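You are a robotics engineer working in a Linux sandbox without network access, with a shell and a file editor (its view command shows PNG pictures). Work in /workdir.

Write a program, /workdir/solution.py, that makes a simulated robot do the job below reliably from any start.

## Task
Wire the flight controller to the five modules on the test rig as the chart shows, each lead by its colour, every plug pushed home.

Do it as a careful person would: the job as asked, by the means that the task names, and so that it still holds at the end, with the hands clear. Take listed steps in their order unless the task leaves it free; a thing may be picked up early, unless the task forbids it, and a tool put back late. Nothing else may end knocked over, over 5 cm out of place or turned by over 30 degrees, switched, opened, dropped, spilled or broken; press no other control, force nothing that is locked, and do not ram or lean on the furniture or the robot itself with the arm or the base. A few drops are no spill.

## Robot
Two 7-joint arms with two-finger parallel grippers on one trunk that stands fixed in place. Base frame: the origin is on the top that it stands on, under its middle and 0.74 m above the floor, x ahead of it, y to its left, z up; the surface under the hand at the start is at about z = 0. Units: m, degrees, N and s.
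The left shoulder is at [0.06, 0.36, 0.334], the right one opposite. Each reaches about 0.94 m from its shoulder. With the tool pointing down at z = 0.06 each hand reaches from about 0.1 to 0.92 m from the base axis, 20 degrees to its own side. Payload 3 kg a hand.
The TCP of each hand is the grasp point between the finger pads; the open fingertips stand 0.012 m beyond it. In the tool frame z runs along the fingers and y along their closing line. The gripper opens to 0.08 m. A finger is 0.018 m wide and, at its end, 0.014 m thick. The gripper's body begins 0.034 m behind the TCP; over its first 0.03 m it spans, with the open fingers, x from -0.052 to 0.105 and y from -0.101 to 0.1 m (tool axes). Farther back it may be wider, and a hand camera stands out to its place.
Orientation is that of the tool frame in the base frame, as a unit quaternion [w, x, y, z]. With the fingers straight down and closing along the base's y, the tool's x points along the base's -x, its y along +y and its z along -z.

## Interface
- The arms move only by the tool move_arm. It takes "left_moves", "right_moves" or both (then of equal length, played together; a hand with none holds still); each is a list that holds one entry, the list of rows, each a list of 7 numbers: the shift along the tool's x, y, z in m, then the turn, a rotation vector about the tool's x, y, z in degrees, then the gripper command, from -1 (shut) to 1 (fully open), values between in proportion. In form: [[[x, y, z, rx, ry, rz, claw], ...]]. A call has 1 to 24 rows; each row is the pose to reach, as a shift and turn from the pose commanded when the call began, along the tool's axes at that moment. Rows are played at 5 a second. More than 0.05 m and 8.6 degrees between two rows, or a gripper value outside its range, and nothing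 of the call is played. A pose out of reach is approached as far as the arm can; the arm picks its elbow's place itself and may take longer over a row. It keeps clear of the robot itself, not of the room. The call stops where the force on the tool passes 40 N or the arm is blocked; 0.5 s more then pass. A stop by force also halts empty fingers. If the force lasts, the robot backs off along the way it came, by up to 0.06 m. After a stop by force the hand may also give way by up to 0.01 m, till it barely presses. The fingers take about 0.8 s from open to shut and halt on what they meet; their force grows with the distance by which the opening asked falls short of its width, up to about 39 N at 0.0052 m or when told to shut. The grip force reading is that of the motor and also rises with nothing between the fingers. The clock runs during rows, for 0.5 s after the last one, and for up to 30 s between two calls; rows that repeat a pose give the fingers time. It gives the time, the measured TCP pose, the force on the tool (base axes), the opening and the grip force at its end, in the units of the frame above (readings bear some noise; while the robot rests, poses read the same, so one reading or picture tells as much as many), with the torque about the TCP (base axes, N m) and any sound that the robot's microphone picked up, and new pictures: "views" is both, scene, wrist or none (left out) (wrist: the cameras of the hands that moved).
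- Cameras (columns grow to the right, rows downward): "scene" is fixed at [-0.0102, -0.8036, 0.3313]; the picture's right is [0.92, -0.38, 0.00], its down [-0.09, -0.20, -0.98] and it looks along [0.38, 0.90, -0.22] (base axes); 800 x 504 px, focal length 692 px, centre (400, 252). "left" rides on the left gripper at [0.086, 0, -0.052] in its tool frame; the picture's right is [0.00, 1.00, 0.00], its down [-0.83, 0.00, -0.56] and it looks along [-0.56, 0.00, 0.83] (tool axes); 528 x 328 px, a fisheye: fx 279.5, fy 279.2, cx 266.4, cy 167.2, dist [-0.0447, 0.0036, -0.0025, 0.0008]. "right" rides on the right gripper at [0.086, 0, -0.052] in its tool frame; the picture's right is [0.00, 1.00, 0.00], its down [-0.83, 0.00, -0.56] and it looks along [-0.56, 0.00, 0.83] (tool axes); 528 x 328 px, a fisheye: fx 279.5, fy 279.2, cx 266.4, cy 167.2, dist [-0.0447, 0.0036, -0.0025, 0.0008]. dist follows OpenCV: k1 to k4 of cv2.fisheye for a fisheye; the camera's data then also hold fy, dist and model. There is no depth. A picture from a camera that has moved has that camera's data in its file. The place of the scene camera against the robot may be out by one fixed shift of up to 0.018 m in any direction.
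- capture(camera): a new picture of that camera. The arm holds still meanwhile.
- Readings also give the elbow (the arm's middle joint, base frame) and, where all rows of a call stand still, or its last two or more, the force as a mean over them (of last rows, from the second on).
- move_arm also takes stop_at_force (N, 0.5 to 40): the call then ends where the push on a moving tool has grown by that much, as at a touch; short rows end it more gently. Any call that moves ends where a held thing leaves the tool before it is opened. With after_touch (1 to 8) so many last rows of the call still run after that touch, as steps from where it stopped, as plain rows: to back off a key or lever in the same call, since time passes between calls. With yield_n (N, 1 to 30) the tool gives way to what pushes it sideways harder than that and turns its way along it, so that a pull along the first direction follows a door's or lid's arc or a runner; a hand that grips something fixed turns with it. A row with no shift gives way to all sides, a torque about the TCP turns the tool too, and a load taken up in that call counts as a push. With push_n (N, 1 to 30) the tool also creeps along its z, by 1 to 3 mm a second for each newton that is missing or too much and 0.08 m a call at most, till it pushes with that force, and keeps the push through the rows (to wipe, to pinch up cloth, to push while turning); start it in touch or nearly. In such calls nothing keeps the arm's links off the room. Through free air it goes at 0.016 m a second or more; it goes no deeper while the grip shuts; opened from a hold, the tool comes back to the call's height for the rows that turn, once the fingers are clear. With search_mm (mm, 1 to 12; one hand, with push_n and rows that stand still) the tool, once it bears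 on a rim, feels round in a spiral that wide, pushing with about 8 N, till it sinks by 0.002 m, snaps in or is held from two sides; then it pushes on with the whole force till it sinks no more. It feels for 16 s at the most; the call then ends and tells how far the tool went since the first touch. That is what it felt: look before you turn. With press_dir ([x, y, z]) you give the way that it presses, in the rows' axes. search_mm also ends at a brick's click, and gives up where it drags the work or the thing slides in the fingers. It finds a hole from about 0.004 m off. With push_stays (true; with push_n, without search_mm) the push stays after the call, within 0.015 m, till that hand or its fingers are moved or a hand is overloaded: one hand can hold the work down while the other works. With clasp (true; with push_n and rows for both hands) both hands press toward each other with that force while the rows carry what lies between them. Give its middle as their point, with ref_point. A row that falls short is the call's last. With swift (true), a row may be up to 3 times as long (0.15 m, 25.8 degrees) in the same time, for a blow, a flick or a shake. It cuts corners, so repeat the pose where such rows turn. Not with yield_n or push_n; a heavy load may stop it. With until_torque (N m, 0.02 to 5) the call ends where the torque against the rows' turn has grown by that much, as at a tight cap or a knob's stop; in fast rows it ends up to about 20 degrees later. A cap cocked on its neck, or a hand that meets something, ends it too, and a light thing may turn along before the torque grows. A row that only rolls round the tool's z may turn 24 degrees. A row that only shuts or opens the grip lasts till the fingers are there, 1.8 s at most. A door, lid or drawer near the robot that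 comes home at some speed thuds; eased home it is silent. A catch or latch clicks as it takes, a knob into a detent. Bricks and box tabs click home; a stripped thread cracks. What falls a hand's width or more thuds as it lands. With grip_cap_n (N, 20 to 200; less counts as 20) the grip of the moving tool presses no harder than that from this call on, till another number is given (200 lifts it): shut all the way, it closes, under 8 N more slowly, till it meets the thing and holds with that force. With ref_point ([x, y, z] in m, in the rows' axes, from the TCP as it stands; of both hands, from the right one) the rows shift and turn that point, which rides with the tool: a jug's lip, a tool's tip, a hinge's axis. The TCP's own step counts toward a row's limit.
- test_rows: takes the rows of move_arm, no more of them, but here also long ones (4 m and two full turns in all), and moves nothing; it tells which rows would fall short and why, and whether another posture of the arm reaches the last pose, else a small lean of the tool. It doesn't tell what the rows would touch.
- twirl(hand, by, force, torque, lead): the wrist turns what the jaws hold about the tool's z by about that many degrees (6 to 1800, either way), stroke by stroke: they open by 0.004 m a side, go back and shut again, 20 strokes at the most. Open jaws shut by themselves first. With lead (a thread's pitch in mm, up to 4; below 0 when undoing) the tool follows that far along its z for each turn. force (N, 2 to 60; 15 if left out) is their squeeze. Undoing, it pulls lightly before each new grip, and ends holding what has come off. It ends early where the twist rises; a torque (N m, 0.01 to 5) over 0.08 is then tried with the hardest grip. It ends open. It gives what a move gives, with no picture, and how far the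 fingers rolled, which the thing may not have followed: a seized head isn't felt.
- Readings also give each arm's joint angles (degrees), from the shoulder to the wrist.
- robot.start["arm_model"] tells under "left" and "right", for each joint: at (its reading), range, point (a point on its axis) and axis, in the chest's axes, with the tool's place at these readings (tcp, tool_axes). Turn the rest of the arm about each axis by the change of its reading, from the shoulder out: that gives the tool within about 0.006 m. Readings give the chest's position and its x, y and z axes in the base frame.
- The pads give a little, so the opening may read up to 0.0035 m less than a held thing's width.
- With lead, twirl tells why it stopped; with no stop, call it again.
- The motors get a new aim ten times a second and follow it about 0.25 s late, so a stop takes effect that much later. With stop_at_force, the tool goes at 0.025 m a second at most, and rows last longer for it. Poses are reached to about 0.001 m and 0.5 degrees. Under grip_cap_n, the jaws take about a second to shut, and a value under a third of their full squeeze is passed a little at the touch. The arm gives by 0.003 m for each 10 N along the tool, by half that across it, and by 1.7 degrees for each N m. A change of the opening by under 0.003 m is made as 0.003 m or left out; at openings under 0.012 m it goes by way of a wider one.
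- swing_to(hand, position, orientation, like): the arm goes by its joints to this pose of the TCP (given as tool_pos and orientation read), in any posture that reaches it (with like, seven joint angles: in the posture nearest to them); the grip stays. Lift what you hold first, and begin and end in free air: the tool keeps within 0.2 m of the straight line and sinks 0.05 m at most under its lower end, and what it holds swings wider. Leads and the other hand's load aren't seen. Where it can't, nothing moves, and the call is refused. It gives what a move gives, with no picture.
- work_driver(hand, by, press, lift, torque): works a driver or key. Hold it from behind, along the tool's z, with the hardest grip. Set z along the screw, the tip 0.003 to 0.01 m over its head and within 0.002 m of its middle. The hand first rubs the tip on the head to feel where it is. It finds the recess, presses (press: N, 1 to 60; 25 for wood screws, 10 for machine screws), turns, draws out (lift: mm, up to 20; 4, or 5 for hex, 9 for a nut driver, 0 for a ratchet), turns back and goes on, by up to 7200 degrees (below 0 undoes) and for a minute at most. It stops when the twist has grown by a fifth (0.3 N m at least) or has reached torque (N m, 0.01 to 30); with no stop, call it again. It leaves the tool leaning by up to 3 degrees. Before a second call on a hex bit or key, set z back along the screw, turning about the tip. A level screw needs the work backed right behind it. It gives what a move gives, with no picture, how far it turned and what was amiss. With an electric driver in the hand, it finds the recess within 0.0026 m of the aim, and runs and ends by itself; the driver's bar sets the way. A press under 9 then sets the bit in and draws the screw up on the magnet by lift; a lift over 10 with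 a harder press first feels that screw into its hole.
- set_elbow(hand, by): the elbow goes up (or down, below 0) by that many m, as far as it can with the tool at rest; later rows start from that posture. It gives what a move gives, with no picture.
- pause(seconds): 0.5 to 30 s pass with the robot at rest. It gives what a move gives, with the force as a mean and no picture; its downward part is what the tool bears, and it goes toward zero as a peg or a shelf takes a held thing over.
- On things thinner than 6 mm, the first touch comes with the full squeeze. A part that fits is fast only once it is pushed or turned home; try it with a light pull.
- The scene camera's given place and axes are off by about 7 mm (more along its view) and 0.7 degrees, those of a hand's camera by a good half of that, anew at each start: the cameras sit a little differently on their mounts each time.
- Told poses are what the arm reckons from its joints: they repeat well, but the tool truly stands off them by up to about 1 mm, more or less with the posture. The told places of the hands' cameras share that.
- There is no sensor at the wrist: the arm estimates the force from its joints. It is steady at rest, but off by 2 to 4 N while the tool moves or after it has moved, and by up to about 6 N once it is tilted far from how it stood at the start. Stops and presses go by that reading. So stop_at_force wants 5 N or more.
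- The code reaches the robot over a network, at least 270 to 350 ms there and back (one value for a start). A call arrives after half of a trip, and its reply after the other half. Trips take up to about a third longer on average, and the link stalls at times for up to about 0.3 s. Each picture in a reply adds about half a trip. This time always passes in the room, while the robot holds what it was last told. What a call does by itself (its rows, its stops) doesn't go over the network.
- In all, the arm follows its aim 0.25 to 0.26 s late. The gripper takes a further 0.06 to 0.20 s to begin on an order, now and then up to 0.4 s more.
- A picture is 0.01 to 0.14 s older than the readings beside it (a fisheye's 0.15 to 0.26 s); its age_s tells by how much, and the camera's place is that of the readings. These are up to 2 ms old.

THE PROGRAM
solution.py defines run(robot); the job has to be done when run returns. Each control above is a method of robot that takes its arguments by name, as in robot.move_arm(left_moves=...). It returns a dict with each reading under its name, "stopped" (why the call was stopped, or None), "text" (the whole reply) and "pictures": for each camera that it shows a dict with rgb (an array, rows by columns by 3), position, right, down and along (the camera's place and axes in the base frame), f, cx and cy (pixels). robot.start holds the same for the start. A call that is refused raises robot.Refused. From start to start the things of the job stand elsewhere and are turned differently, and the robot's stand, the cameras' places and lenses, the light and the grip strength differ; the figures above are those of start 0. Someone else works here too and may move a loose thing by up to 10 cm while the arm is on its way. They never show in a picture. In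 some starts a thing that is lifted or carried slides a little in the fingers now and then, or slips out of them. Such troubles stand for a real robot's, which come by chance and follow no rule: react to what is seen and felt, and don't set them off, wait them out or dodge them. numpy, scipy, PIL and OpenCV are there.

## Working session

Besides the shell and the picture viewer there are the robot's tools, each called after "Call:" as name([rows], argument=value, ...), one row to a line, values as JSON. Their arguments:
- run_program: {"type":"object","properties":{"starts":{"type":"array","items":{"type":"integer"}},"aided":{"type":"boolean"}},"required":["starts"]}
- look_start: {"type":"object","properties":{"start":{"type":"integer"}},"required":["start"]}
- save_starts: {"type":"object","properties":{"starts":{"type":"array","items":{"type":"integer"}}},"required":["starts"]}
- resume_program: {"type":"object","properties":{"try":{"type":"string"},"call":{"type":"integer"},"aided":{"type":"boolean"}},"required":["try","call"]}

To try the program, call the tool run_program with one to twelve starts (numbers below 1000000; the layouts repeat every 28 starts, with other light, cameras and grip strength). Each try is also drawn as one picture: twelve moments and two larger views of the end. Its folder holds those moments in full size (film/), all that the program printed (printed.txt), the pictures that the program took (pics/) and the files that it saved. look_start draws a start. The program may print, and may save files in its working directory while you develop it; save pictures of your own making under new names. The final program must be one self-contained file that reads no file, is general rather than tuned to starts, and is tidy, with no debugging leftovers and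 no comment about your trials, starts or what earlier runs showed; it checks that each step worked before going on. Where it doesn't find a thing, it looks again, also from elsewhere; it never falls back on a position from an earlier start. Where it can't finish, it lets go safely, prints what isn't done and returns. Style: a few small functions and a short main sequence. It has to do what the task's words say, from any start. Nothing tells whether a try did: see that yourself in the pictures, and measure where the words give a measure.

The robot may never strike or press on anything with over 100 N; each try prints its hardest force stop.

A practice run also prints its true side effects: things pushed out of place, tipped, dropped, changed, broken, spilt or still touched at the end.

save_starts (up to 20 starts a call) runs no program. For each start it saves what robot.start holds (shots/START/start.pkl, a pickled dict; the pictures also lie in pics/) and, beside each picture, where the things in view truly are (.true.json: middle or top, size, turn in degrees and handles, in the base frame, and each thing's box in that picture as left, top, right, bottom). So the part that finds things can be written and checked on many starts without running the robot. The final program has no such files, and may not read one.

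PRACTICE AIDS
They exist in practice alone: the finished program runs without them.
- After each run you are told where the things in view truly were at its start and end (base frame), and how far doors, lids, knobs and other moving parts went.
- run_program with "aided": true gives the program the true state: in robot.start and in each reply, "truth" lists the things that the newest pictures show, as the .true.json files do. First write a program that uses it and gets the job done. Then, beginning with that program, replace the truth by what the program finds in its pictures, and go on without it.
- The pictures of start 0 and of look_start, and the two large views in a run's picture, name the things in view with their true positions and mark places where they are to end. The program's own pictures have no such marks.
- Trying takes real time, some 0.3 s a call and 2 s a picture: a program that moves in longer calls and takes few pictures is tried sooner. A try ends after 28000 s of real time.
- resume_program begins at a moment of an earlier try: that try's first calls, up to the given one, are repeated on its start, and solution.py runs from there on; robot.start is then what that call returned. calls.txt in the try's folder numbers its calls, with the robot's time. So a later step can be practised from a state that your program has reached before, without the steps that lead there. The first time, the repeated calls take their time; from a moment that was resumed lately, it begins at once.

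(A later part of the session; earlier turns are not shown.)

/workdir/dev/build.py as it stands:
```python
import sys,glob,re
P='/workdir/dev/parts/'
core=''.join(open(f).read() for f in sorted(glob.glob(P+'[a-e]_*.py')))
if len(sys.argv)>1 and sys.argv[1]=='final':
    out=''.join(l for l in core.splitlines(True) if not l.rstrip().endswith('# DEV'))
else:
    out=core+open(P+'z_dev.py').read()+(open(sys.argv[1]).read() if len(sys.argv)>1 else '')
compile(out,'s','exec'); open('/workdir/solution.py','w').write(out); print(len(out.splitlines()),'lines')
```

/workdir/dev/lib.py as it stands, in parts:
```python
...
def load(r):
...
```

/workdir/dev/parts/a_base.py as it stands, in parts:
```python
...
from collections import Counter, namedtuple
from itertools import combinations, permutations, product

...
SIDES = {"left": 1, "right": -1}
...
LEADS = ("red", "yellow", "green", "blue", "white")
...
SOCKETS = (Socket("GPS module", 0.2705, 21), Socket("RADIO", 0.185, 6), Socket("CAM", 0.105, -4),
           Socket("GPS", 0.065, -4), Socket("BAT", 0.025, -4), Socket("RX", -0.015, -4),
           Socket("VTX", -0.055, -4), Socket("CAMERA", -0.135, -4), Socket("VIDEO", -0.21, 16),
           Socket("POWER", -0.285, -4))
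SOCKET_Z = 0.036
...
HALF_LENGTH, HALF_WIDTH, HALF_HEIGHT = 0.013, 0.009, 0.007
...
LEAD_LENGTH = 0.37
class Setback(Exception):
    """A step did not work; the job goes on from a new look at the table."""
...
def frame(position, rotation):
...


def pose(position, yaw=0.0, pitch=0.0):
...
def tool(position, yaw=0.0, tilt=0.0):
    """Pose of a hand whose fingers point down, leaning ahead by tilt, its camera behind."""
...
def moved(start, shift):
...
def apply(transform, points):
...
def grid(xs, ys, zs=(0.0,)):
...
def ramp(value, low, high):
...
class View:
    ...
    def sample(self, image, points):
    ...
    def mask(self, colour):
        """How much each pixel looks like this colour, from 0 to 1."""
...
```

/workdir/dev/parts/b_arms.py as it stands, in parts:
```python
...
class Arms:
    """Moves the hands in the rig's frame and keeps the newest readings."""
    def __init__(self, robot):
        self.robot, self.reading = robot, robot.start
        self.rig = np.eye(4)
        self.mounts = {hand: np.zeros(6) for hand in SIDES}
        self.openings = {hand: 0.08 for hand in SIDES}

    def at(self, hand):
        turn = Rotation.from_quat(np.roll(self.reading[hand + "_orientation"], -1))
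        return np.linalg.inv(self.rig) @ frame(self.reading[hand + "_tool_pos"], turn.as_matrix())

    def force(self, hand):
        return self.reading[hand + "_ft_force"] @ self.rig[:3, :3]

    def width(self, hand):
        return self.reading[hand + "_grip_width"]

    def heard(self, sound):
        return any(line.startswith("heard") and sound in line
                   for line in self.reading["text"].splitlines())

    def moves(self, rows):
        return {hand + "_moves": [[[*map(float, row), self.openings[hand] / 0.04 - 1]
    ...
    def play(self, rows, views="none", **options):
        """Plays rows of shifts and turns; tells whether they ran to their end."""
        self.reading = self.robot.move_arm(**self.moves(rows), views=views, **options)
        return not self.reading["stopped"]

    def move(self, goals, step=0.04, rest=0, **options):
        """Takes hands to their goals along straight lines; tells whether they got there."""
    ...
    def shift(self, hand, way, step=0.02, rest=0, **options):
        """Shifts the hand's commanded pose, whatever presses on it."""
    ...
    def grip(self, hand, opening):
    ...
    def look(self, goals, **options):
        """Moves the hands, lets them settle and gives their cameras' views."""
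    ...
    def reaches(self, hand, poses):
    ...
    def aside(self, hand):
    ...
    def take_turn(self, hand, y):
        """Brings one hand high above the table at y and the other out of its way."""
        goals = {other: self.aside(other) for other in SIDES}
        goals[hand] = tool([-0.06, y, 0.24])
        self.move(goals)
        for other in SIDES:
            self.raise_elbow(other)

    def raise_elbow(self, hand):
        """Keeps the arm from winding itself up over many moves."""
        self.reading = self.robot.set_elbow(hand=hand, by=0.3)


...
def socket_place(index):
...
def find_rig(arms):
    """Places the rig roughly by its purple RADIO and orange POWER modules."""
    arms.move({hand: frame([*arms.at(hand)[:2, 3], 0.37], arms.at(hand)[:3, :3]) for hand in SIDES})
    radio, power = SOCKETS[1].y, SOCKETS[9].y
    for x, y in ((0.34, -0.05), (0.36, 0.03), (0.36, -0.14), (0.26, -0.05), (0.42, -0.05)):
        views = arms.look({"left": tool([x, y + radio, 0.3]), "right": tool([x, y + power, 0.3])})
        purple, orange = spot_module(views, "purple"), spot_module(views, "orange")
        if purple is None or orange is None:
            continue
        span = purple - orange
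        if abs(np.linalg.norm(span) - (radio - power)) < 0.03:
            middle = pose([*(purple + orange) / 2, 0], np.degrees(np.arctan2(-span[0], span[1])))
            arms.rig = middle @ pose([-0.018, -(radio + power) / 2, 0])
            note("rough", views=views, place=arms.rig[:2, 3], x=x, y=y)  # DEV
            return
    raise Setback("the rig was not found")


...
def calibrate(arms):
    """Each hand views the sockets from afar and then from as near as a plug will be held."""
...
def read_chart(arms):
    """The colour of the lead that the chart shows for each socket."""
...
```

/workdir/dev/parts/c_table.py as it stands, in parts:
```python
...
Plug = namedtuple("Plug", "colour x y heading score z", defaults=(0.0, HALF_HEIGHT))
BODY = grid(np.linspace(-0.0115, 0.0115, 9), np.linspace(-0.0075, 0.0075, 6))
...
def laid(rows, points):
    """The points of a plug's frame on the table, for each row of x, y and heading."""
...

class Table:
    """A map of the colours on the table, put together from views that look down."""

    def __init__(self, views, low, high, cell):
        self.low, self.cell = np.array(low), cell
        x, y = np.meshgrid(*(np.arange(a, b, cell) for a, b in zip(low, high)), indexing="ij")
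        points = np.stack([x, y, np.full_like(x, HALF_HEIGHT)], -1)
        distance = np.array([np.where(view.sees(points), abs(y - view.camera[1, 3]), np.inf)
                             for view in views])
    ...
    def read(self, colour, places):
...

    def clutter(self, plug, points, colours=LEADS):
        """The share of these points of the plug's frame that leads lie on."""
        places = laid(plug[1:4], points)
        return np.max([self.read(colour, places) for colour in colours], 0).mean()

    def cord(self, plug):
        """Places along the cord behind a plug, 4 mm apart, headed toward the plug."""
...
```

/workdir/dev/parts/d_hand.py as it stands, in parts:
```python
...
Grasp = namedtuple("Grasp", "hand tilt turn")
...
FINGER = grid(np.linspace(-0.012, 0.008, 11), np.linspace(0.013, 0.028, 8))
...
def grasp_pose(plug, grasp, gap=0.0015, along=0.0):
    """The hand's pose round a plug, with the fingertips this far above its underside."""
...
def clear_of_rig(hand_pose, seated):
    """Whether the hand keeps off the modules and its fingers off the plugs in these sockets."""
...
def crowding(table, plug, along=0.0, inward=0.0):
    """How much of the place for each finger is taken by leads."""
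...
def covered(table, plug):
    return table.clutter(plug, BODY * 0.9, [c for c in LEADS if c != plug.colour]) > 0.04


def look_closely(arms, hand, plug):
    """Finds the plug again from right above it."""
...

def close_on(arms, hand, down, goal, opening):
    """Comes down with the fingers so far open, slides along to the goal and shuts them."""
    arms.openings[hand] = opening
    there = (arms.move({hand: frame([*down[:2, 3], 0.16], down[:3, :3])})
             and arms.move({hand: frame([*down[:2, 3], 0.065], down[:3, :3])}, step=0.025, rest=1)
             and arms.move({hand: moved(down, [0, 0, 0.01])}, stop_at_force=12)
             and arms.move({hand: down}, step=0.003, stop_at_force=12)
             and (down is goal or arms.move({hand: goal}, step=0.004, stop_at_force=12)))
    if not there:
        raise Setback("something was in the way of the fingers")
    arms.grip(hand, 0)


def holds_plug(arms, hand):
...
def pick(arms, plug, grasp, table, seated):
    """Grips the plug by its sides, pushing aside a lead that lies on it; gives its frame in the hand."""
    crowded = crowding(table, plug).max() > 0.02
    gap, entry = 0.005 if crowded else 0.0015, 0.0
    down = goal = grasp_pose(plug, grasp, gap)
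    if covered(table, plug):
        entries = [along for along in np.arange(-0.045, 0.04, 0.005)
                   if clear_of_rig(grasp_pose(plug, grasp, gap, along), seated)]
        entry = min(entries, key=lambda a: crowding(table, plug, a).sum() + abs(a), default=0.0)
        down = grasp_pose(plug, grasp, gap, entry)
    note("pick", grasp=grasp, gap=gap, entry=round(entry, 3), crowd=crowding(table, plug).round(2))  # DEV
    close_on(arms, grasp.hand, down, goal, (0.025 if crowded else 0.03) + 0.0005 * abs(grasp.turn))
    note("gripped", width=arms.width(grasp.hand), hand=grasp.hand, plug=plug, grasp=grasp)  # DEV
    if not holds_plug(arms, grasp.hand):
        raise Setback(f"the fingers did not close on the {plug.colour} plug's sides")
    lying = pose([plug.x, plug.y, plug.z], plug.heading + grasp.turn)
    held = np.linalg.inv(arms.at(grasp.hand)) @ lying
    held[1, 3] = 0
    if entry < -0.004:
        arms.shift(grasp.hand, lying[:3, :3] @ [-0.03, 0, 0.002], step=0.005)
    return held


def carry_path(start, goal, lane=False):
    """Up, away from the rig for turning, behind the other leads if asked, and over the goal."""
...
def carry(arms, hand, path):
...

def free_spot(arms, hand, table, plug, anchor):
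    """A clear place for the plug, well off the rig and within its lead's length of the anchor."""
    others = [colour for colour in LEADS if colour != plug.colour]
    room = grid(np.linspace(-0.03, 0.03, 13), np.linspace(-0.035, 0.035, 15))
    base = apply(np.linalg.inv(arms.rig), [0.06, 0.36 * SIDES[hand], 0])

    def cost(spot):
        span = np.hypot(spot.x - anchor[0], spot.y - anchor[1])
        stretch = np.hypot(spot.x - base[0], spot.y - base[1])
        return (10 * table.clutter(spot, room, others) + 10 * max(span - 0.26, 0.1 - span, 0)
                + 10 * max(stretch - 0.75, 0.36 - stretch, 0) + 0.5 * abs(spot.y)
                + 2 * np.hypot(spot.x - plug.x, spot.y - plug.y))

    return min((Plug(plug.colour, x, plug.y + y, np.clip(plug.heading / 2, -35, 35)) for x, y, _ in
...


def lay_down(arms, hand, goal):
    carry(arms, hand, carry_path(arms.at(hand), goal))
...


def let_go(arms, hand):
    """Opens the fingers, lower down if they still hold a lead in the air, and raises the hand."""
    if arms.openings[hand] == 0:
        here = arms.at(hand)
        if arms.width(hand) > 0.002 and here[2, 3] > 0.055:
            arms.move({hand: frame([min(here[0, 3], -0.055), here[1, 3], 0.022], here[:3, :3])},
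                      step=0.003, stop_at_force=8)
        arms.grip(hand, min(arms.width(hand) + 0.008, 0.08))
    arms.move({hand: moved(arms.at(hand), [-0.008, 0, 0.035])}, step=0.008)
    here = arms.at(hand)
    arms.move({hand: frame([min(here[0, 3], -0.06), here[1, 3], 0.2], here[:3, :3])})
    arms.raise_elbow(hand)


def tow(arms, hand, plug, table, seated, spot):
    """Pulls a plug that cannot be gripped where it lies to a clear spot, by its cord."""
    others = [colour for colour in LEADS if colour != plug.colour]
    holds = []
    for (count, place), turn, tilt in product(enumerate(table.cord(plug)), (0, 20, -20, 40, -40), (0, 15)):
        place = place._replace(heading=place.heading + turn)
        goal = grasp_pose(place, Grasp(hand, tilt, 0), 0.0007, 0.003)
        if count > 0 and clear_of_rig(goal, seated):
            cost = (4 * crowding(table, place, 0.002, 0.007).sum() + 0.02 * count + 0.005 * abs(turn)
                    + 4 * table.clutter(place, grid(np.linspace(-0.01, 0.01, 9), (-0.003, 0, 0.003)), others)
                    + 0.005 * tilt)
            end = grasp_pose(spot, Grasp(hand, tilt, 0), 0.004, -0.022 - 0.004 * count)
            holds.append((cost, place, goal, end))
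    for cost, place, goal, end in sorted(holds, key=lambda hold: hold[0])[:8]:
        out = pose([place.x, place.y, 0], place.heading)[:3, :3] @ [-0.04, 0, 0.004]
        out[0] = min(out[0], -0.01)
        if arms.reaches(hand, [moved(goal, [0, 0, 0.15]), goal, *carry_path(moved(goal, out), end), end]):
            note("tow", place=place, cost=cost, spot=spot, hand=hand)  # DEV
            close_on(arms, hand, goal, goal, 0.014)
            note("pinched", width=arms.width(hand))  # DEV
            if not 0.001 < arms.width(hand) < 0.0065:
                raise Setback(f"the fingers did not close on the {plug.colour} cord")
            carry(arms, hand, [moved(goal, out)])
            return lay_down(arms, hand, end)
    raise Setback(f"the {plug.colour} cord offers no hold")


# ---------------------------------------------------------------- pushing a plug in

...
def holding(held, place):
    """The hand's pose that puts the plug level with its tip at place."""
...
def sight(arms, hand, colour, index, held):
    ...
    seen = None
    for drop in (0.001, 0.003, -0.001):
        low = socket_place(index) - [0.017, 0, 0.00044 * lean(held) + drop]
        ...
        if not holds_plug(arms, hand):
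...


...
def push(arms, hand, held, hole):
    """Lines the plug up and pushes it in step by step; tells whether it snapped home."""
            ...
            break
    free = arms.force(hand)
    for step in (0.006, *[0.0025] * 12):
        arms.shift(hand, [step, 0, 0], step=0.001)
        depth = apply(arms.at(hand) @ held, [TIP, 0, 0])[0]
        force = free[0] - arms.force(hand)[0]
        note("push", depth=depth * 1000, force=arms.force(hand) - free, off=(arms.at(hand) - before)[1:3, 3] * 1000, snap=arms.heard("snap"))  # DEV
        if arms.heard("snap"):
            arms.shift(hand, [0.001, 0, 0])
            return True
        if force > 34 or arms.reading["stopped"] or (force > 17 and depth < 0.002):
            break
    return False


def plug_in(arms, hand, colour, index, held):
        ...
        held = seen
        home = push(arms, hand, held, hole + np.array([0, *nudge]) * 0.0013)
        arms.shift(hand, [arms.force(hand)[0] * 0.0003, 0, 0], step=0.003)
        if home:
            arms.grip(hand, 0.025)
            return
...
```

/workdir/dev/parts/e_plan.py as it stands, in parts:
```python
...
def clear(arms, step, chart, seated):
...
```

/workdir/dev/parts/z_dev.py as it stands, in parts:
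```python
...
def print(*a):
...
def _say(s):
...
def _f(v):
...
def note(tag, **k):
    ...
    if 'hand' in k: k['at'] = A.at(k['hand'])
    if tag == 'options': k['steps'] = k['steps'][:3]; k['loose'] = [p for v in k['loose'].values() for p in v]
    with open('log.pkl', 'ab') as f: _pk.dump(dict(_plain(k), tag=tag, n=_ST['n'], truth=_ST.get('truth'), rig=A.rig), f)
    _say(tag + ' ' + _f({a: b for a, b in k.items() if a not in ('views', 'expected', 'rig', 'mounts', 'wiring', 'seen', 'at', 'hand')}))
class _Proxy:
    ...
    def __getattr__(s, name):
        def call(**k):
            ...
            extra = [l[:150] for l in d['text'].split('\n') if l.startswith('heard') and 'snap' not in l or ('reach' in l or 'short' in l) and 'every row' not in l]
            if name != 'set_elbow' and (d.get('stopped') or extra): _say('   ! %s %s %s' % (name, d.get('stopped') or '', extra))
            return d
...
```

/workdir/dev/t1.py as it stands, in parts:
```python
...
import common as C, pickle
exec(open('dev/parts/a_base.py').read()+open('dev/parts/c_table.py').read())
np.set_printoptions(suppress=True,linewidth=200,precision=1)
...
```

```bash
cd /workdir; cp -r dev/parts dev/parts_v2; python3 - <<'E'
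def sub(p,*pairs):
    s=open(p).read()
    for a,b in pairs:
        assert s.count(a)==1,(p,a,s.count(a))
        s=s.replace(a,b)
    open(p,'w').write(s)
sub('dev/parts/b_arms.py',
("""        self.openings = {hand: 0.08 for hand in SIDES}

""","""        self.openings = {hand: 0.08 for hand in SIDES}
        self.latched = 0

    def keep(self, reading):
        \"\"\"Takes a new reading and counts the plugs heard to snap home or pop out.\"\"\"
        self.reading = reading
        sounds = " ".join(line for line in reading["text"].splitlines() if line.startswith("heard"))
        self.latched += sounds.count("snap") - sounds.count("pop")

"""),
("""    def heard(self, sound):
        return any(line.startswith("heard") and sound in line
                   for line in self.reading["text"].splitlines())

""",""),
("self.reading = self.robot.move_arm(**self.moves(rows), views=views, **options)","self.keep(self.robot.move_arm(**self.moves(rows), views=views, **options))"),
("""        goals = {other: self.aside(other) for other in SIDES}
        goals[hand] = tool([-0.06, y, 0.24])
""","""        for other in SIDES:
            self.unwind(other)
        goals = {other: self.aside(other) for other in SIDES}
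        goals[hand] = tool([-0.05, np.clip(y, -0.25, 0.25), 0.22])
"""),
("""        self.reading = self.robot.set_elbow(hand=hand, by=0.3)
""","""        self.keep(self.robot.set_elbow(hand=hand, by=0.3))

    def unwind(self, hand):
        \"\"\"Swings an arm that has wound itself up back to its plain posture, off to the side.\"\"\"
        joints = self.reading[hand + "_joint angles"]
        if abs(joints[2]) > 80 or abs(joints[4]) > 100:
            self.move({hand: self.aside(hand)})
            with suppress(self.robot.Refused):
                self.keep(self.robot.swing_to(hand=hand, position=[0.3, 0.68 * SIDES[hand], 0.33],
                                              orientation=[0, 0, 1, 0], like=[-55, -31, 0, 149, 0, 61, -57]))
"""),
("""    \"\"\"Places the rig roughly by its purple RADIO and orange POWER modules.\"\"\"
""","""    \"\"\"Places the rig roughly by its purple RADIO and orange POWER modules.\"\"\"
    arms.rig = np.eye(4)
"""))
sub('dev/parts/a_base.py',("from itertools","from contextlib import suppress\nfrom functools import cache\nfrom itertools"))
sub('dev/parts/c_table.py',
("""    def clutter(self, plug, points, colours=LEADS):
        \"\"\"The share of these points of the plug's frame that leads lie on.\"\"\"
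        places = laid(plug[1:4], points)
        return np.max([self.read(colour, places) for colour in colours], 0).mean()
""","""    def taken(self, places, colours):
        return np.max([self.read(colour, places) for colour in colours], 0).mean(-1)

    def clutter(self, plug, points, colours=LEADS):
        \"\"\"The share of these points of the plug's frame that leads lie on.\"\"\"
        return self.taken(laid(plug[1:4], points)[0], colours)
"""),
("""class Table:""","""def other_than(colour):
    return [other for other in LEADS if other != colour]


class Table:"""))
s=open('dev/parts/d_hand.py').read()
a=s.index('def free_spot'); b=s.index('def lay_down'); s=s[:a]+s[b:]
a=s.index('def let_go'); b=s.index('# ---------------------------------------------------------------- pushing')
s=s[:a]+'''def let_go(arms, hand):
    """Opens the fingers, lower down if they hold a lead in the air, and rises clear of the leads."""
    if arms.openings[hand] == 0:
        here = arms.at(hand)
        if arms.width(hand) > 0.002 and here[2, 3] > 0.05:
            arms.move({hand: frame([min(here[0, 3], -0.055), here[1, 3], 0.022], here[:3, :3])},
                      step=0.003, stop_at_force=8)
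        arms.grip(hand, min(arms.width(hand) + 0.008, 0.08))
    x, y, z = arms.at(hand)[:3, 3]
    if z < 0.06:
        arms.move({hand: moved(arms.at(hand), [-0.008 * (x > -0.05), 0, 0.035])}, step=0.008)
    top = frame([min(x, -0.055), y, min(above(arms.at(hand))[2, 3], 0.13)], arms.at(hand)[:3, :3])
    for _ in range(4):
        if arms.move({hand: top}, stop_at_force=9) or not arms.reading["stopped"]:
            break
        top[0, 3] = min(top[0, 3] + 0.012, -0.045)
    arms.move({hand: above(arms.at(hand))})
    arms.move({hand: tool([-0.06, y, 0.22])})
    arms.raise_elbow(hand)


def cord_holds(table, plug, seated, spot):
    """Poses of a hand that pinches the plug's cord, pulls it out and lays it down; best first."""
    stretch = grid(np.linspace(-0.01, 0.01, 9), (-0.003, 0, 0.003))
    holds = []
    for (count, place), turn, tilt, way in product(enumerate(table.cord(plug)), (0, 20, -20, 40, -40),
                                                   (0, 15, -12), (0, 180)):
        out = pose([0, 0, 0], place.heading)[:3, :3] @ [-0.04, 0, 0.004]
        out[0] = min(out[0], -0.01)
        place = place._replace(heading=(place.heading + turn + way + 180) % 360 - 180)
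        start = grasp_pose(place, Grasp(None, tilt, 0), 0.0007, 0.003)
        if count > 0 and abs(place.heading) < 110 and clear_of_rig(start, seated):
            cost = (4 * crowding(table, place, 0.002, 0.007).sum() + 0.02 * count
                    + 4 * table.clutter(place, stretch, other_than(plug.colour))
                    + 0.005 * (abs(turn) + abs(tilt)) + 0.003 * way)
            yaw = 100 * np.sign(place.heading) - spot.heading if way else 0
            end = grasp_pose(spot, Grasp(None, tilt, yaw), 0.004, 0 if way else -0.022 - 0.004 * count)
            holds.append((cost, start, moved(start, out), end))
    return [hold[1:] for hold in sorted(holds, key=lambda hold: hold[0])]


def tow(arms, hand, start, out, end):
    close_on(arms, hand, start, start, 0.014)
    note("pinched", width=arms.width(hand), start=start[:3, 3], end=end[:3, 3])  # DEV
    if not 0.001 < arms.width(hand) < 0.0065:
        raise Setback("the fingers did not close on the cord")
    carry(arms, hand, [out])
    lay_down(arms, hand, end)


'''+s[b:]
open('dev/parts/d_hand.py','w').write(s)
sub('dev/parts/d_hand.py',
("[c for c in LEADS if c != plug.colour]) > 0.04","other_than(plug.colour)) > 0.04"),
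("""def close_on(""",'''def above(hand_pose):
    """The same pose higher up: over the aerials near the rig, but low near the shoulders."""
    x, y, _ = hand_pose[:3, 3]
    return frame([x, y, np.interp(x, [-0.13, -0.08], [0.08, 0.16])], hand_pose[:3, :3])


def close_on('''),
("arms.move({hand: frame([*down[:2, 3], 0.16], down[:3, :3])})","arms.move({hand: above(down)})"),
("0.0005 * abs(grasp.turn))","0.028 * abs(np.sin(np.radians(grasp.turn))))"),
("for drop in (0.001, 0.003, -0.001):","for drop in (0.001, -0.001, 0.002):"),
("""    free = arms.force(hand)
    for step in (0.006, *[0.0025] * 12):
""","""    return press(arms, hand, held, 0.006)


def press(arms, hand, held, first):
    \"\"\"Pushes the plug on step by step; tells whether it snapped home.\"\"\"
    free, latched = arms.force(hand), arms.latched
    for step in (first, *[0.0025] * 12):
"""),
("""off=(arms.at(hand) - before)[1:3, 3] * 1000, snap=arms.heard("snap"))""","""snap=arms.latched > latched)"""),
("""        if arms.heard("snap"):
            arms.shift(hand, [0.001, 0, 0])
            return True
        if force > 34 or arms.reading["stopped"] or (force > 17 and depth < 0.002):
            break
    return False
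""","""        if arms.latched > latched:
            arms.shift(hand, [0.001, 0, 0])
            break
        if force > 34 or arms.reading["stopped"] or (force > 17 and depth < 0.002):
            break
    arms.shift(hand, [arms.force(hand)[0] * 0.0003, 0, 0], step=0.003)
    return arms.latched > latched
"""),
("""        home = push(arms, hand, held, hole + np.array([0, *nudge]) * 0.0013)
        arms.shift(hand, [arms.force(hand)[0] * 0.0003, 0, 0], step=0.003)
        if home:
""","""        if push(arms, hand, held, hole + np.array([0, *nudge]) * 0.0013):
"""))
open('dev/parts/e_plan.py','w').write('''# ---------------------------------------------------------------- what to do next

# A plug goes into its socket, by the lane behind the other leads if it drags its lead far;
# without a socket it is laid down on the spot.
Step = namedtuple("Step", "plug spot socket lane", defaults=(None, False))


def standing_out(view, colour, index):
    """How far the back of a plug in this socket stands from the face, or None without a plug."""
    xs = np.arange(-0.008, -0.05, -0.0005)
    top = grid(xs, (-0.006, -0.005, 0.005, 0.006), (HALF_HEIGHT,)) + socket_place(index)
    fill = view.sample(view.mask(colour), top).reshape(len(xs), -1).mean(1)
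    if fill[(xs < -0.012) & (xs > -0.022)].mean() < 0.6:
        return None
    return -xs[np.argmax((fill < 0.5) & (xs < -0.02))]


def survey(arms, wiring, elsewhere):
    """Looks down; gives the table's map and how far the plugs seen in their sockets stand out."""
    arms.openings = {hand: 0.08 for hand in SIDES}
    x, y, z, tilt = ((-0.03, 0, 0.26, -30), (-0.1, 0.04, 0.24, -15), (-0.1, -0.04, 0.3, -28))[elsewhere % 3]
    views = []
    for left, right in ((0.35, -0.12), (0.12, -0.35)):
        views += arms.look({"left": tool([x, y + left, z], 0, tilt),
                            "right": tool([x, y + right, z], 0, tilt)})
    table = Table(views, (-0.36, -0.62), (0.08, 0.62), 0.0015)
    outs = [standing_out(min(views, key=lambda v: abs(v.camera[1, 3] - SOCKETS[index].y)), colour, index)
            for index, colour in enumerate(wiring)]
    note("survey", table=table, views=views, outs=[o and round(o * 1000, 1) for o in outs], wiring=wiring, latched=arms.latched)  # DEV
    return table, {index: out for index, out in enumerate(outs) if out is not None}


class Planner:
    """Orders the leads so that no loose plug gets shut in under a lead that is plugged in."""

    def __init__(self, table, shoulders, wiring, seated):
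        self.table, self.shoulders, self.seated = table, shoulders, seated
        self.ends = {c: [i for i, colour in enumerate(wiring) if colour == c] for c in LEADS}
        self.empty = {c: [i for i in self.ends[c] if i not in seated] for c in LEADS}
        loose = {c: table.plugs(c)[:len(empty)] for c, empty in self.empty.items() if empty}
        self.loose = {c: sorted(plugs, key=lambda p: -p.y) for c, plugs in loose.items() if plugs}
        self.done = frozenset(c for c in LEADS if not self.empty[c])
        self.free_spot = cache(self.free_spot)

    def in_loops(self, colours, x, y, margin):
        """Whether places lie within the loops that these leads form when they are plugged in."""
        inside = np.zeros(np.shape(x), bool)
        for colour in colours:
            left, right = (SOCKETS[index].y for index in self.ends[colour])
            depth = np.sqrt(LEAD_LENGTH ** 2 - (left - right) ** 2) / 2 - 0.01
            inside |= np.hypot(np.minimum(x + 0.034, 0) / (depth + margin),
                               (2 * y - left - right) / (left - right + 2 * margin)) < 1
        return inside

    def other_end(self, plug):
        others = [(p.x, p.y) for p in self.loose[plug.colour] if p != plug]
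        others += [(-0.034, SOCKETS[i].y) for i in self.ends[plug.colour] if i in self.seated]
        return others[0] if others else (plug.x - 0.1, plug.y)

    def free_spot(self, plug, loops=frozenset()):
        """The trouble of laying a plug down clear of other leads and these loops, and the spot."""
        rows = grid(np.arange(-0.26, -0.11, 0.01), plug.y + np.arange(-0.15, 0.155, 0.01),
                    [np.clip(plug.heading / 2, -35, 35)])
        x, y, _ = rows.T
        room = laid(rows, grid(np.linspace(-0.025, 0.025, 11), np.linspace(-0.035, 0.035, 15)))
        span = np.linalg.norm(rows[:, :2] - self.other_end(plug), axis=1)
        stretch = np.linalg.norm(rows[:, None, :2] - self.shoulders, axis=2).min(1)
        cost = (5 * self.table.taken(room, other_than(plug.colour))
                + 3 * self.in_loops(loops, x, y, 0.035)
                + 20 * abs(span - span.clip(0.08, 0.26)) + 3 * ramp(stretch, 0.33, 0.22) ** 2
                + np.hypot(2 * (x - plug.x), 4 * (y - plug.y)))
        return cost.min(), Plug(plug.colour, *rows[cost.argmin()])

    def buried(self, plug, colour):
        """The trouble of gripping a plug while this other lead still lies where it does."""
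        return (min(self.table.clutter(plug, BODY, [colour]) * 15, 2.5)
                + min(self.table.clutter(plug, np.vstack([FINGER, FINGER * [1, -1, 1]]), [colour]) * 5, 0.6))

    def hindrance(self, first, later):
        """The trouble of wiring one lead while another lies on its plugs or in its way."""
        ys = [plug.y for plug in self.loose[first]] + [SOCKETS[i].y for i in self.ends[first]]
        return (sum(self.buried(plug, later) for plug in self.loose[first])
                + sum(0.3 for plug in self.loose[later] if min(ys) < plug.y < max(ys)))

    def clearings(self, order):
        """The plugs that have to be laid aside for this order: trouble, step and the leads before."""
        for count, colour in enumerate(order):
            loops = frozenset(order[:count])
            for plug in self.loose[colour]:
                if self.in_loops(loops, plug.x, plug.y, 0.018) and not self.shut_in(plug):
                    cost, spot = self.free_spot(plug, loops)
                    yield 1 + cost + covered(self.table, plug), Step(plug, spot)

    def shut_in(self, plug):
        return self.in_loops(self.done, plug.x, plug.y, -0.01)

    def plugging(self, colour):
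        """The step that plugs in the next end of a lead, so that its ends need not cross."""
        plugs, empty = self.loose[colour], self.empty[colour]
        steps = []
        for plug, index in zip(plugs, empty) if len(plugs) == 2 else product(plugs, empty):
            side = 1 if index == self.ends[colour][0] else -1
            ahead = side * (SOCKETS[index].y - self.other_end(plug)[1])
            lane = len(empty) == 2 and ahead > 0.27 and not self.shut_in(plug)
            steps.append((3 * (ahead < 0.04) + abs(ahead) + covered(self.table, plug),
                          Step(plug, self.free_spot(plug)[1], index, lane)))
        return min(steps, key=lambda step: step[0])[1]

    def next_step(self, setbacks):
        """Goes on with the lead that is first in the best order, once its loop's room is clear."""
        pairs = {pair: self.hindrance(*pair) for pair in permutations(self.loose, 2)}

        def trouble(order):
            first = order[0]
            hidden = len(self.empty[first]) - len(self.loose[first])
            return (sum(pairs[pair] for pair in combinations(order, 2))
                    + sum(cost for cost, _ in self.clearings(order))
                    + 4 * (setbacks[first] // 3) + 3 * len(self.empty[first]) + 10 * hidden)

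        order = min(permutations(self.loose), key=trouble)
        clearings = [(cost, step) for cost, step in self.clearings(order) if setbacks[step.plug.colour] < 3
                     and self.in_loops(order[:1], step.plug.x, step.plug.y, 0.018)
                     and not self.in_loops(order[:1], step.spot.x, step.spot.y, 0.03)]
        step = min(clearings, key=lambda c: c[0])[1] if clearings else self.plugging(order[0])
        note("options", order="".join(c[0] for c in order), cost=trouble(order), step=step, loose=[p for v in self.loose.values() for p in v])  # DEV
        return step


# ---------------------------------------------------------------- the job

def shoulders(arms):
    return apply(np.linalg.inv(arms.rig), [[0.06, 0.36 * side, 0] for side in SIDES.values()])[:, :2]


def handiest(arms, *poses):
    """The hands, first the one whose wrist is best placed for these poses."""
    wrists = np.array([apply(hand_pose, [0, 0, -0.3])[:2] for hand_pose in poses])
    strain = abs(np.linalg.norm(wrists[:, None] - shoulders(arms), axis=2) - 0.52).max(0)
    return [list(SIDES)[index] for index in strain.argsort()]


def target(step, grasp):
    """The hand's pose at the end of the step."""
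    if step.socket is not None:
        return tool(socket_place(step.socket) + [-0.017, 0, 0.008], 0, grasp.tilt)
    heading = 100 * np.sign(grasp.turn) if abs(grasp.turn) > 90 else step.spot.heading
    return grasp_pose(step.spot._replace(heading=heading), grasp._replace(turn=0))


def choose_grasp(arms, step, seated):
    """A hand, its lean and its turn that can both pick the plug and bring it there, or None."""
    plug = step.plug
    turns = list(dict.fromkeys(-np.clip(plug.heading, -turn, turn) for turn in (0, 12, 25)))
    if step.socket is None:
        tilts = (4, 14, 25, -10)
        turns += [-180 * np.sign(plug.heading)] * int(abs(plug.heading) > 90)
    else:
        tilts = [tilt for tilt in (12, 22, 25, 0) if tilt >= SOCKETS[step.socket].tilt + 3]
    grasps = [Grasp(None, tilt, turn) for turn, tilt in product(turns, tilts)]
    grasps = [grasp for grasp in grasps if clear_of_rig(grasp_pose(plug, grasp), seated)]
    if not grasps:
        return None
    for hand in handiest(arms, grasp_pose(plug, grasps[0]), target(step, grasps[0])):
        arms.take_turn(hand, plug.y)
        for grasp in grasps:
            start, goal = grasp_pose(plug, grasp), target(step, grasp)
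            if arms.reaches(hand, [above(start), start, *carry_path(start, goal, step.lane), goal]):
                return grasp._replace(hand=hand)
    return None


def bring(arms, planner, step, grasp):
    """Picks the plug up and plugs it in or lays it down."""
    hand = grasp.hand
    plug, table = look_closely(arms, hand, step.plug)
    try:
        held = pick(arms, plug, grasp, table, planner.seated)
        if step.socket is None:
            return lay_down(arms, hand, target(step, grasp))
        goal = holding(held, socket_place(step.socket) - [0.017, 0, 0])
        carry(arms, hand, carry_path(arms.at(hand), goal, step.lane))
        try:
            plug_in(arms, hand, plug.colour, step.socket, held)
        except Setback:
            if holds_plug(arms, hand) and not planner.shut_in(step.plug):
                _, spot = planner.free_spot(Plug(plug.colour, -0.03, SOCKETS[step.socket].y, 0))
                lay_down(arms, hand, target(Step(plug, spot), grasp._replace(turn=0)))
            raise
        planner.seated.add(step.socket)
    finally:
        let_go(arms, hand)


def pull_clear(arms, step, seated):
    """Tows a plug that cannot be gripped where it lies to its spot, by the cord."""
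    for hand in handiest(arms, grasp_pose(step.plug, Grasp(None, 0, 0), along=-0.04)):
        arms.take_turn(hand, step.plug.y)
        plug, table = look_closely(arms, hand, step.plug)
        for start, out, end in cord_holds(table, plug, seated, step.spot)[:10]:
            if arms.reaches(hand, [above(start), start, *carry_path(out, end), end]):
                try:
                    return tow(arms, hand, start, out, end)
                finally:
                    let_go(arms, hand)
        arms.move({hand: tool([-0.05, plug.y, 0.22])})
    raise Setback(f"the {step.plug.colour} lead offers no hold")


def take(arms, planner, step, by_cord):
    """Does the step, or else moves the plug to a better place; tells whether it did the step."""
    for option in () if by_cord else dict.fromkeys((step, Step(step.plug, step.spot))):
        grasp = choose_grasp(arms, option, planner.seated)
        if grasp is not None:
            bring(arms, planner, option, grasp)
            return option == step
    pull_clear(arms, step, planner.seated)
    return False


def press_home(arms, colour, index, out):
    """Grips a plug that may have come loose in its socket and pushes it again."""
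    plug = Plug(colour, HALF_LENGTH - out, SOCKETS[index].y, 0, z=SOCKET_Z)
    goal = grasp_pose(plug, Grasp(None, max(SOCKETS[index].tilt + 3, 12), 0))
    hand = handiest(arms, goal)[0]
    arms.take_turn(hand, plug.y)
    arms.openings[hand] = 0.027
    try:
        if (arms.move({hand: moved(goal, [-0.03, 0, 0.06])})
                and arms.move({hand: moved(goal, [-0.005, 0, 0.025])}, stop_at_force=12)
                and arms.move({hand: goal}, stop_at_force=12)):
            arms.grip(hand, 0)
            if holds_plug(arms, hand):
                press(arms, hand, np.linalg.inv(goal) @ pose([plug.x, plug.y, plug.z]), 0.0025)
            arms.grip(hand, 0.027)
    finally:
        let_go(arms, hand)


def wire(arms, wiring):
    """Works plug by plug, each time from a new look; gives the sockets that hold their plug."""
    seated, pressed, setbacks, misses = set(), set(), Counter(), 0
    for rounds_left in range(32, -1, -1):
        table, outs = survey(arms, wiring, misses)
        seated = set(outs) | (seated if arms.latched >= len(seated | set(outs)) else set())
        planner = Planner(table, shoulders(arms), wiring, seated)
        doubtful = set(outs) - pressed if arms.latched < len(seated) else set()
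        if not rounds_left or misses > 3 or (len(seated) == len(SOCKETS) and not doubtful):
            break
        if planner.loose:
            misses, step = 0, planner.next_step(setbacks)
            count = setbacks[step.plug.colour]
            setbacks[step.plug.colour] += 1
            try:
                if take(arms, planner, step, count % 3 == 2):
                    setbacks[step.plug.colour] = 0
            except Setback as setback:
                print(f"Trying again: {setback}.")
        elif doubtful:
            index = max(doubtful, key=outs.get)
            pressed.add(index)
            press_home(arms, wiring[index], index, outs[index])
        else:
            misses += 1
    return seated


def run(robot):
    arms = Arms(robot)
    try:
        find_rig(arms)
        calibrate(arms)
        seated = wire(arms, read_chart(arms))
        empty = [socket.name for index, socket in enumerate(SOCKETS) if index not in seated]
        print(f"Not plugged in: {', '.join(empty)}." if empty else "All five leads are plugged in.")
    except Setback as setback:
        print(f"No lead is plugged in: {setback}.")
    arms.move({hand: arms.aside(hand) for hand in SIDES})


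''')
sub('dev/parts/z_dev.py',
("""    if tag == 'options': k['steps'] = k['steps'][:3]; k['loose'] = [p for v in k['loose'].values() for p in v]
""","""    if tag in ('gripped', 'survey', 'sight'): k['J'] = ' | '.join(' '.join('%d' % a for a in A.reading[h + '_joint angles']) for h in ([k['hand']] if 'hand' in k else SIDES))
    if tag == 'survey': k['t'] = int(A.reading['clock'])
"""),
("""            if name != 'set_elbow' and""","""            if name == 'swing_to': _say('   swing ' + k['hand'] + _f(np.array(d[k['hand'] + '_joint angles'])))
            if name != 'set_elbow' and"""))
E
cat > dev/t6.py <<'E'
exec(open('/workdir/dev/lib.py').read())
WIR='blue green yellow blue red green white yellow white red'.split()
LAY=pickle.load(open('/workdir/dev/lay.pkl','rb'))
class Fake(Table):
    def __init__(s,P):
        s.low=np.array([-.36,-.62]); s.cell=.0015; s.P=P; s.maps={c:np.zeros((294,827),np.float32) for c in LEADS}
        px=lambda q:((np.array(q)-s.low)/s.cell)[...,::-1].round().astype(np.int32)
        for c in LEADS:
            ps=[p for p in P if p.colour==c]
            for p in ps: cv2.fillPoly(s.maps[c],[px(laid(p[1:4],np.array([[.013,.009],[.013,-.009],[-.013,-.009],[-.013,.009]]))[0])],1)
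            if len(ps)==2:
                a,b=(laid(p[1:4],np.array([[-.015,0],[-.23,0]]))[0] for p in ps); t=np.linspace(0,1,40)[:,None]
                cv2.polylines(s.maps[c],[px((1-t)**3*a[0]+3*t*(1-t)**2*a[1]+3*t*t*(1-t)*b[1]+t**3*b[0])],False,1,3)
    def plugs(s,c): return [p for p in s.P if p.colour==c]
for s,(face,yc,P) in LAY.items():
    P=[Plug(*p) for p in P]; seated=set(); out=[]; t0=time.time()
    sh=np.array([[.06-face,.36-yc],[.06-face,-.36-yc]])
    for _ in range(25):
        pl=Planner(Fake(P),sh,WIR,seated)
        if not pl.loose: break
        st=pl.next_step(Counter()); P.remove(st.plug)
        if st.socket is None:
            P.append(st.spot); out.append('%s(%d,%d>%d,%d)'%(st.plug.colour[0],*(np.array([st.plug.x,st.plug.y,st.spot.x,st.spot.y])*100).round()))
        else:
            out.append(st.plug.colour[0].upper()+str(st.socket)+'~'*int(st.lane)); seated|={i for i,c in enumerate(WIR) if c==st.plug.colour}; P=[p for p in P if p.colour!=st.plug.colour]
    print(s,' '.join(out),'%.1f'%(time.time()-t0))
E
python3 dev/t6.py
```

```text
0 y(-14,-9>-26,-5) g(-6,-20>-23,-9) W8 R9~ Y7 b(-16,16>-22,7) G1~ B0 2.6
1 r(-9,11>-13,11) w(-5,-14>-12,-15) w(-5,-3>-20,-3) Y2~ W6 R9~ B0 G1~ 3.3
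2 y(-14,-9>-17,-2) g(-10,-17>-14,-2) y(-19,-18>-11,-29) W8 R9~ B0 G1~ Y7 3.2
3 r(-13,3>-26,3) w(-4,5>-18,6) w(-5,-5>-20,-2) Y7 W8~ r(-13,13>-21,12) G1~ R9~ B3~ 3.0
4 r(-12,11>-21,12) w(-10,0>-20,0) G1~ w(-6,-9>-12,-15) Y2 W6 R9~ B3~ 2.2
5 w(-6,6>-20,4) w(-4,-4>-20,-5) Y2~ W8 R9~ G1~ B3~ 2.0
6 y(-14,-11>-20,-7) y(-12,-21>-11,-28) W8~ R9~ Y7 G1~ B3~ 2.2
7 y(-9,-10>-14,-2) y(-10,-21>-11,-24) W8 r(-8,9>-22,9) Y7 G1~ R9~ B3~ 2.5
8 y(-15,-11>-22,-10) W8 R9~ Y7 G1~ B3~ 1.3
9 y(-12,-10>-18,-6) y(-13,-20>-11,-29) W8~ g(-5,-26>-16,-12) R9~ Y7 B0 G1 2.4
10 y(-10,-10>-22,-1) W8~ Y2 R9~ G1~ B3~ 1.4
11 y(-15,-19>-11,-29) y(-15,-8>-15,-3) W8 R9~ Y7 B0 G1~ 2.1
12 w(-8,6>-19,4) Y7 W8~ r(-16,9>-22,9) G1~ R9~ B3~ 1.7
13 y(-13,-14>-22,-1) g(-10,-18>-20,-6) W8~ Y7 R9~ G1~ B0 1.9
14 y(-13,-18>-11,-24) y(-15,-8>-15,-3) W8 r(-7,11>-12,12) Y7 R9~ G1~ B3~ 2.2
15 w(-4,6>-16,9) Y2~ W8~ r(-10,13>-20,14) G1~ R9~ B3~ 1.6
16 y(-10,-13>-14,-4) W8 Y7 R9~ G1~ B3~ 1.4
17 w(-5,7>-11,13) w(-6,-3>-20,-3) g(-10,-14>-20,2) Y7 W8~ R9~ B0 G1~ 3.5
18 y(-14,-8>-25,3) W6 g(-9,-26>-11,-28) R9~ Y2 B0 G1~ 2.0
19 y(-14,-7>-14,-1) y(-13,-18>-11,-24) W8 r(-10,10>-21,12) Y7 G1~ R9~ B3~ 2.4
20 y(-14,-7>-18,-6) W8~ Y2 r(-9,15>-18,17) G1~ R9~ B3~ 1.8
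21 w(-11,3>-19,5) r(-5,9>-16,9) Y2~ W8~ R9~ G1~ B3~ 2.3
22 y(-17,-9>-22,-10) y(-11,-18>-14,-23) W8~ Y2~ R9~ B0 G1~ 2.3
23 y(-12,-10>-22,-10) W8~ Y7 R9~ G1~ B3~ 1.6
24 w(-7,1>-14,-2) r(-11,13>-20,15) G1~ y(-18,-12>-12,3) W6 Y2 R9~ B3~ 2.4
25 y(-11,-11>-17,-5) y(-13,-21>-11,-30) W8~ g(-8,-26>-11,-41) R9~ Y7 B0 G1~ 2.5
26 w(-8,5>-18,6) Y7 W8~ R9~ G1~ B0 1.5
27 y(-6,-13>-15,-4) W8 Y7 R9~ G1~ B3~ 1.6
```

```bash
cd /workdir; cat > dev/ed.py <<'E'
def sub(p,*pairs):
    p='/workdir/dev/parts/'+p; s=open(p).read()
    for a,b in pairs:
        assert s.count(a)==1,(p,a,s.count(a))
        s=s.replace(a,b)
    open(p,'w').write(s)
E
python3 - <<'E'
exec(open('/workdir/dev/ed.py').read())
sub('e_plan.py',("""        span = np.linalg""","""        behind = laid(rows, grid(np.arange(-0.12, -0.02, 0.003), (0,)))
        span = np.linalg"""),
("""        cost = (5 * self.table.taken(room, other_than(plug.colour))
""","""        cost = (5 * self.table.taken(room, other_than(plug.colour))
                + ramp(self.table.taken(behind, other_than(plug.colour)), 0, 0.06)
"""),("2 * (x - plug.x), 4 * (y - plug.y)","2 * (x - plug.x), 10 * (y - plug.y)"))
E
python3 dev/t6.py; python3 dev/build.py
```

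```text
0 y(-14,-9>-26,-6) g(-6,-20>-23,-12) W8 R9~ Y7 b(-16,16>-22,8) G1~ B0 3.3
1 r(-9,11>-13,11) w(-5,-14>-12,-15) w(-5,-3>-20,-3) Y2~ W6 R9~ B0 G1~ 4.1
2 w(-9,6>-22,6) r(-9,9>-22,10) b(-11,14>-19,15) G1~ w(-7,-5>-20,-1) Y7 W8 R9~ B0 4.0
3 r(-13,3>-26,3) w(-4,5>-18,6) w(-5,-5>-20,-3) Y7 W8~ r(-13,13>-21,12) G1~ R9~ B3~ 3.9
4 w(-10,0>-20,0) r(-12,11>-22,11) G1~ w(-6,-9>-11,-17) Y7 W6 R9~ B3~ 2.8
5 w(-4,-4>-20,-4) w(-6,6>-24,4) Y2~ W8 R9~ G1~ B3~ 2.4
6 y(-14,-11>-20,-7) y(-12,-21>-14,-23) W8~ R9~ Y7 G1~ B3~ 2.8
7 y(-10,-21>-11,-24) y(-9,-10>-14,-3) W8 r(-8,9>-22,9) Y7 G1~ R9~ B3~ 3.2
8 y(-15,-11>-23,-11) W8 R9~ Y7 G1~ B3~ 1.7
9 y(-12,-10>-20,-7) y(-13,-20>-26,-5) W8~ g(-5,-26>-12,-27) R9~ Y7 B0 G1~ 3.0
10 y(-10,-10>-22,-10) W8~ Y7 R9~ G1~ B3~ 1.7
11 y(-15,-19>-14,-24) y(-15,-8>-21,-7) W8 R9~ Y7 B0 G1~ 2.7
12 w(-8,6>-20,5) Y7 W8~ r(-16,9>-22,9) G1~ R9~ B3~ 2.3
13 y(-13,-14>-22,-2) g(-10,-18>-15,-23) W8~ Y7 R9~ G1~ B0 2.4
14 y(-13,-18>-11,-24) y(-15,-8>-12,-3) W8 r(-7,11>-14,11) Y7 R9~ G1~ B3~ 2.9
15 w(-4,6>-18,7) Y2~ W8~ r(-10,13>-21,13) G1~ R9~ B3~ 2.0
16 y(-10,-13>-14,-4) W8 Y7 R9~ G1~ B3~ 1.7
17 w(-6,-3>-20,-3) w(-5,7>-20,6) g(-10,-14>-16,-13) Y7 R9~ B0 G1~ W8~ 3.7
18 y(-14,-8>-25,1) W6 g(-9,-26>-11,-28) R9~ Y2 B0 G1~ 2.4
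19 r(-10,10>-22,10) w(-7,5>-19,5) w(-6,-5>-20,-3) Y7 W8 G1~ R9~ B3~ 3.0
20 y(-14,-7>-18,-6) W8~ Y2 r(-9,15>-20,15) G1~ R9~ B3~ 2.0
21 w(-11,3>-20,4) r(-5,9>-16,9) Y2~ W8~ R9~ G1~ B3~ 2.6
22 w(-12,7>-18,7) w(-9,-3>-20,-3) Y7 W8~ R9~ B0 G1~ 2.8
23 y(-12,-10>-22,-10) W8~ Y7 R9~ G1~ B3~ 1.9
24 r(-11,13>-21,13) w(-7,1>-23,3) w(-6,-10>-19,-7) Y7 G1~ W8 R9~ B3~ 2.7
25 w(-7,6>-26,8) r(-7,1>-20,1) w(-11,-5>-20,-4) Y2~ W8~ g(-8,-26>-11,-28) R9~ B0 G1~ 3.3
26 w(-8,5>-19,5) Y7 W8~ R9~ G1~ B0 1.7
27 y(-6,-13>-11,-24) W8 Y7 R9~ G1~ B3~ 2.0
1107 lines
```

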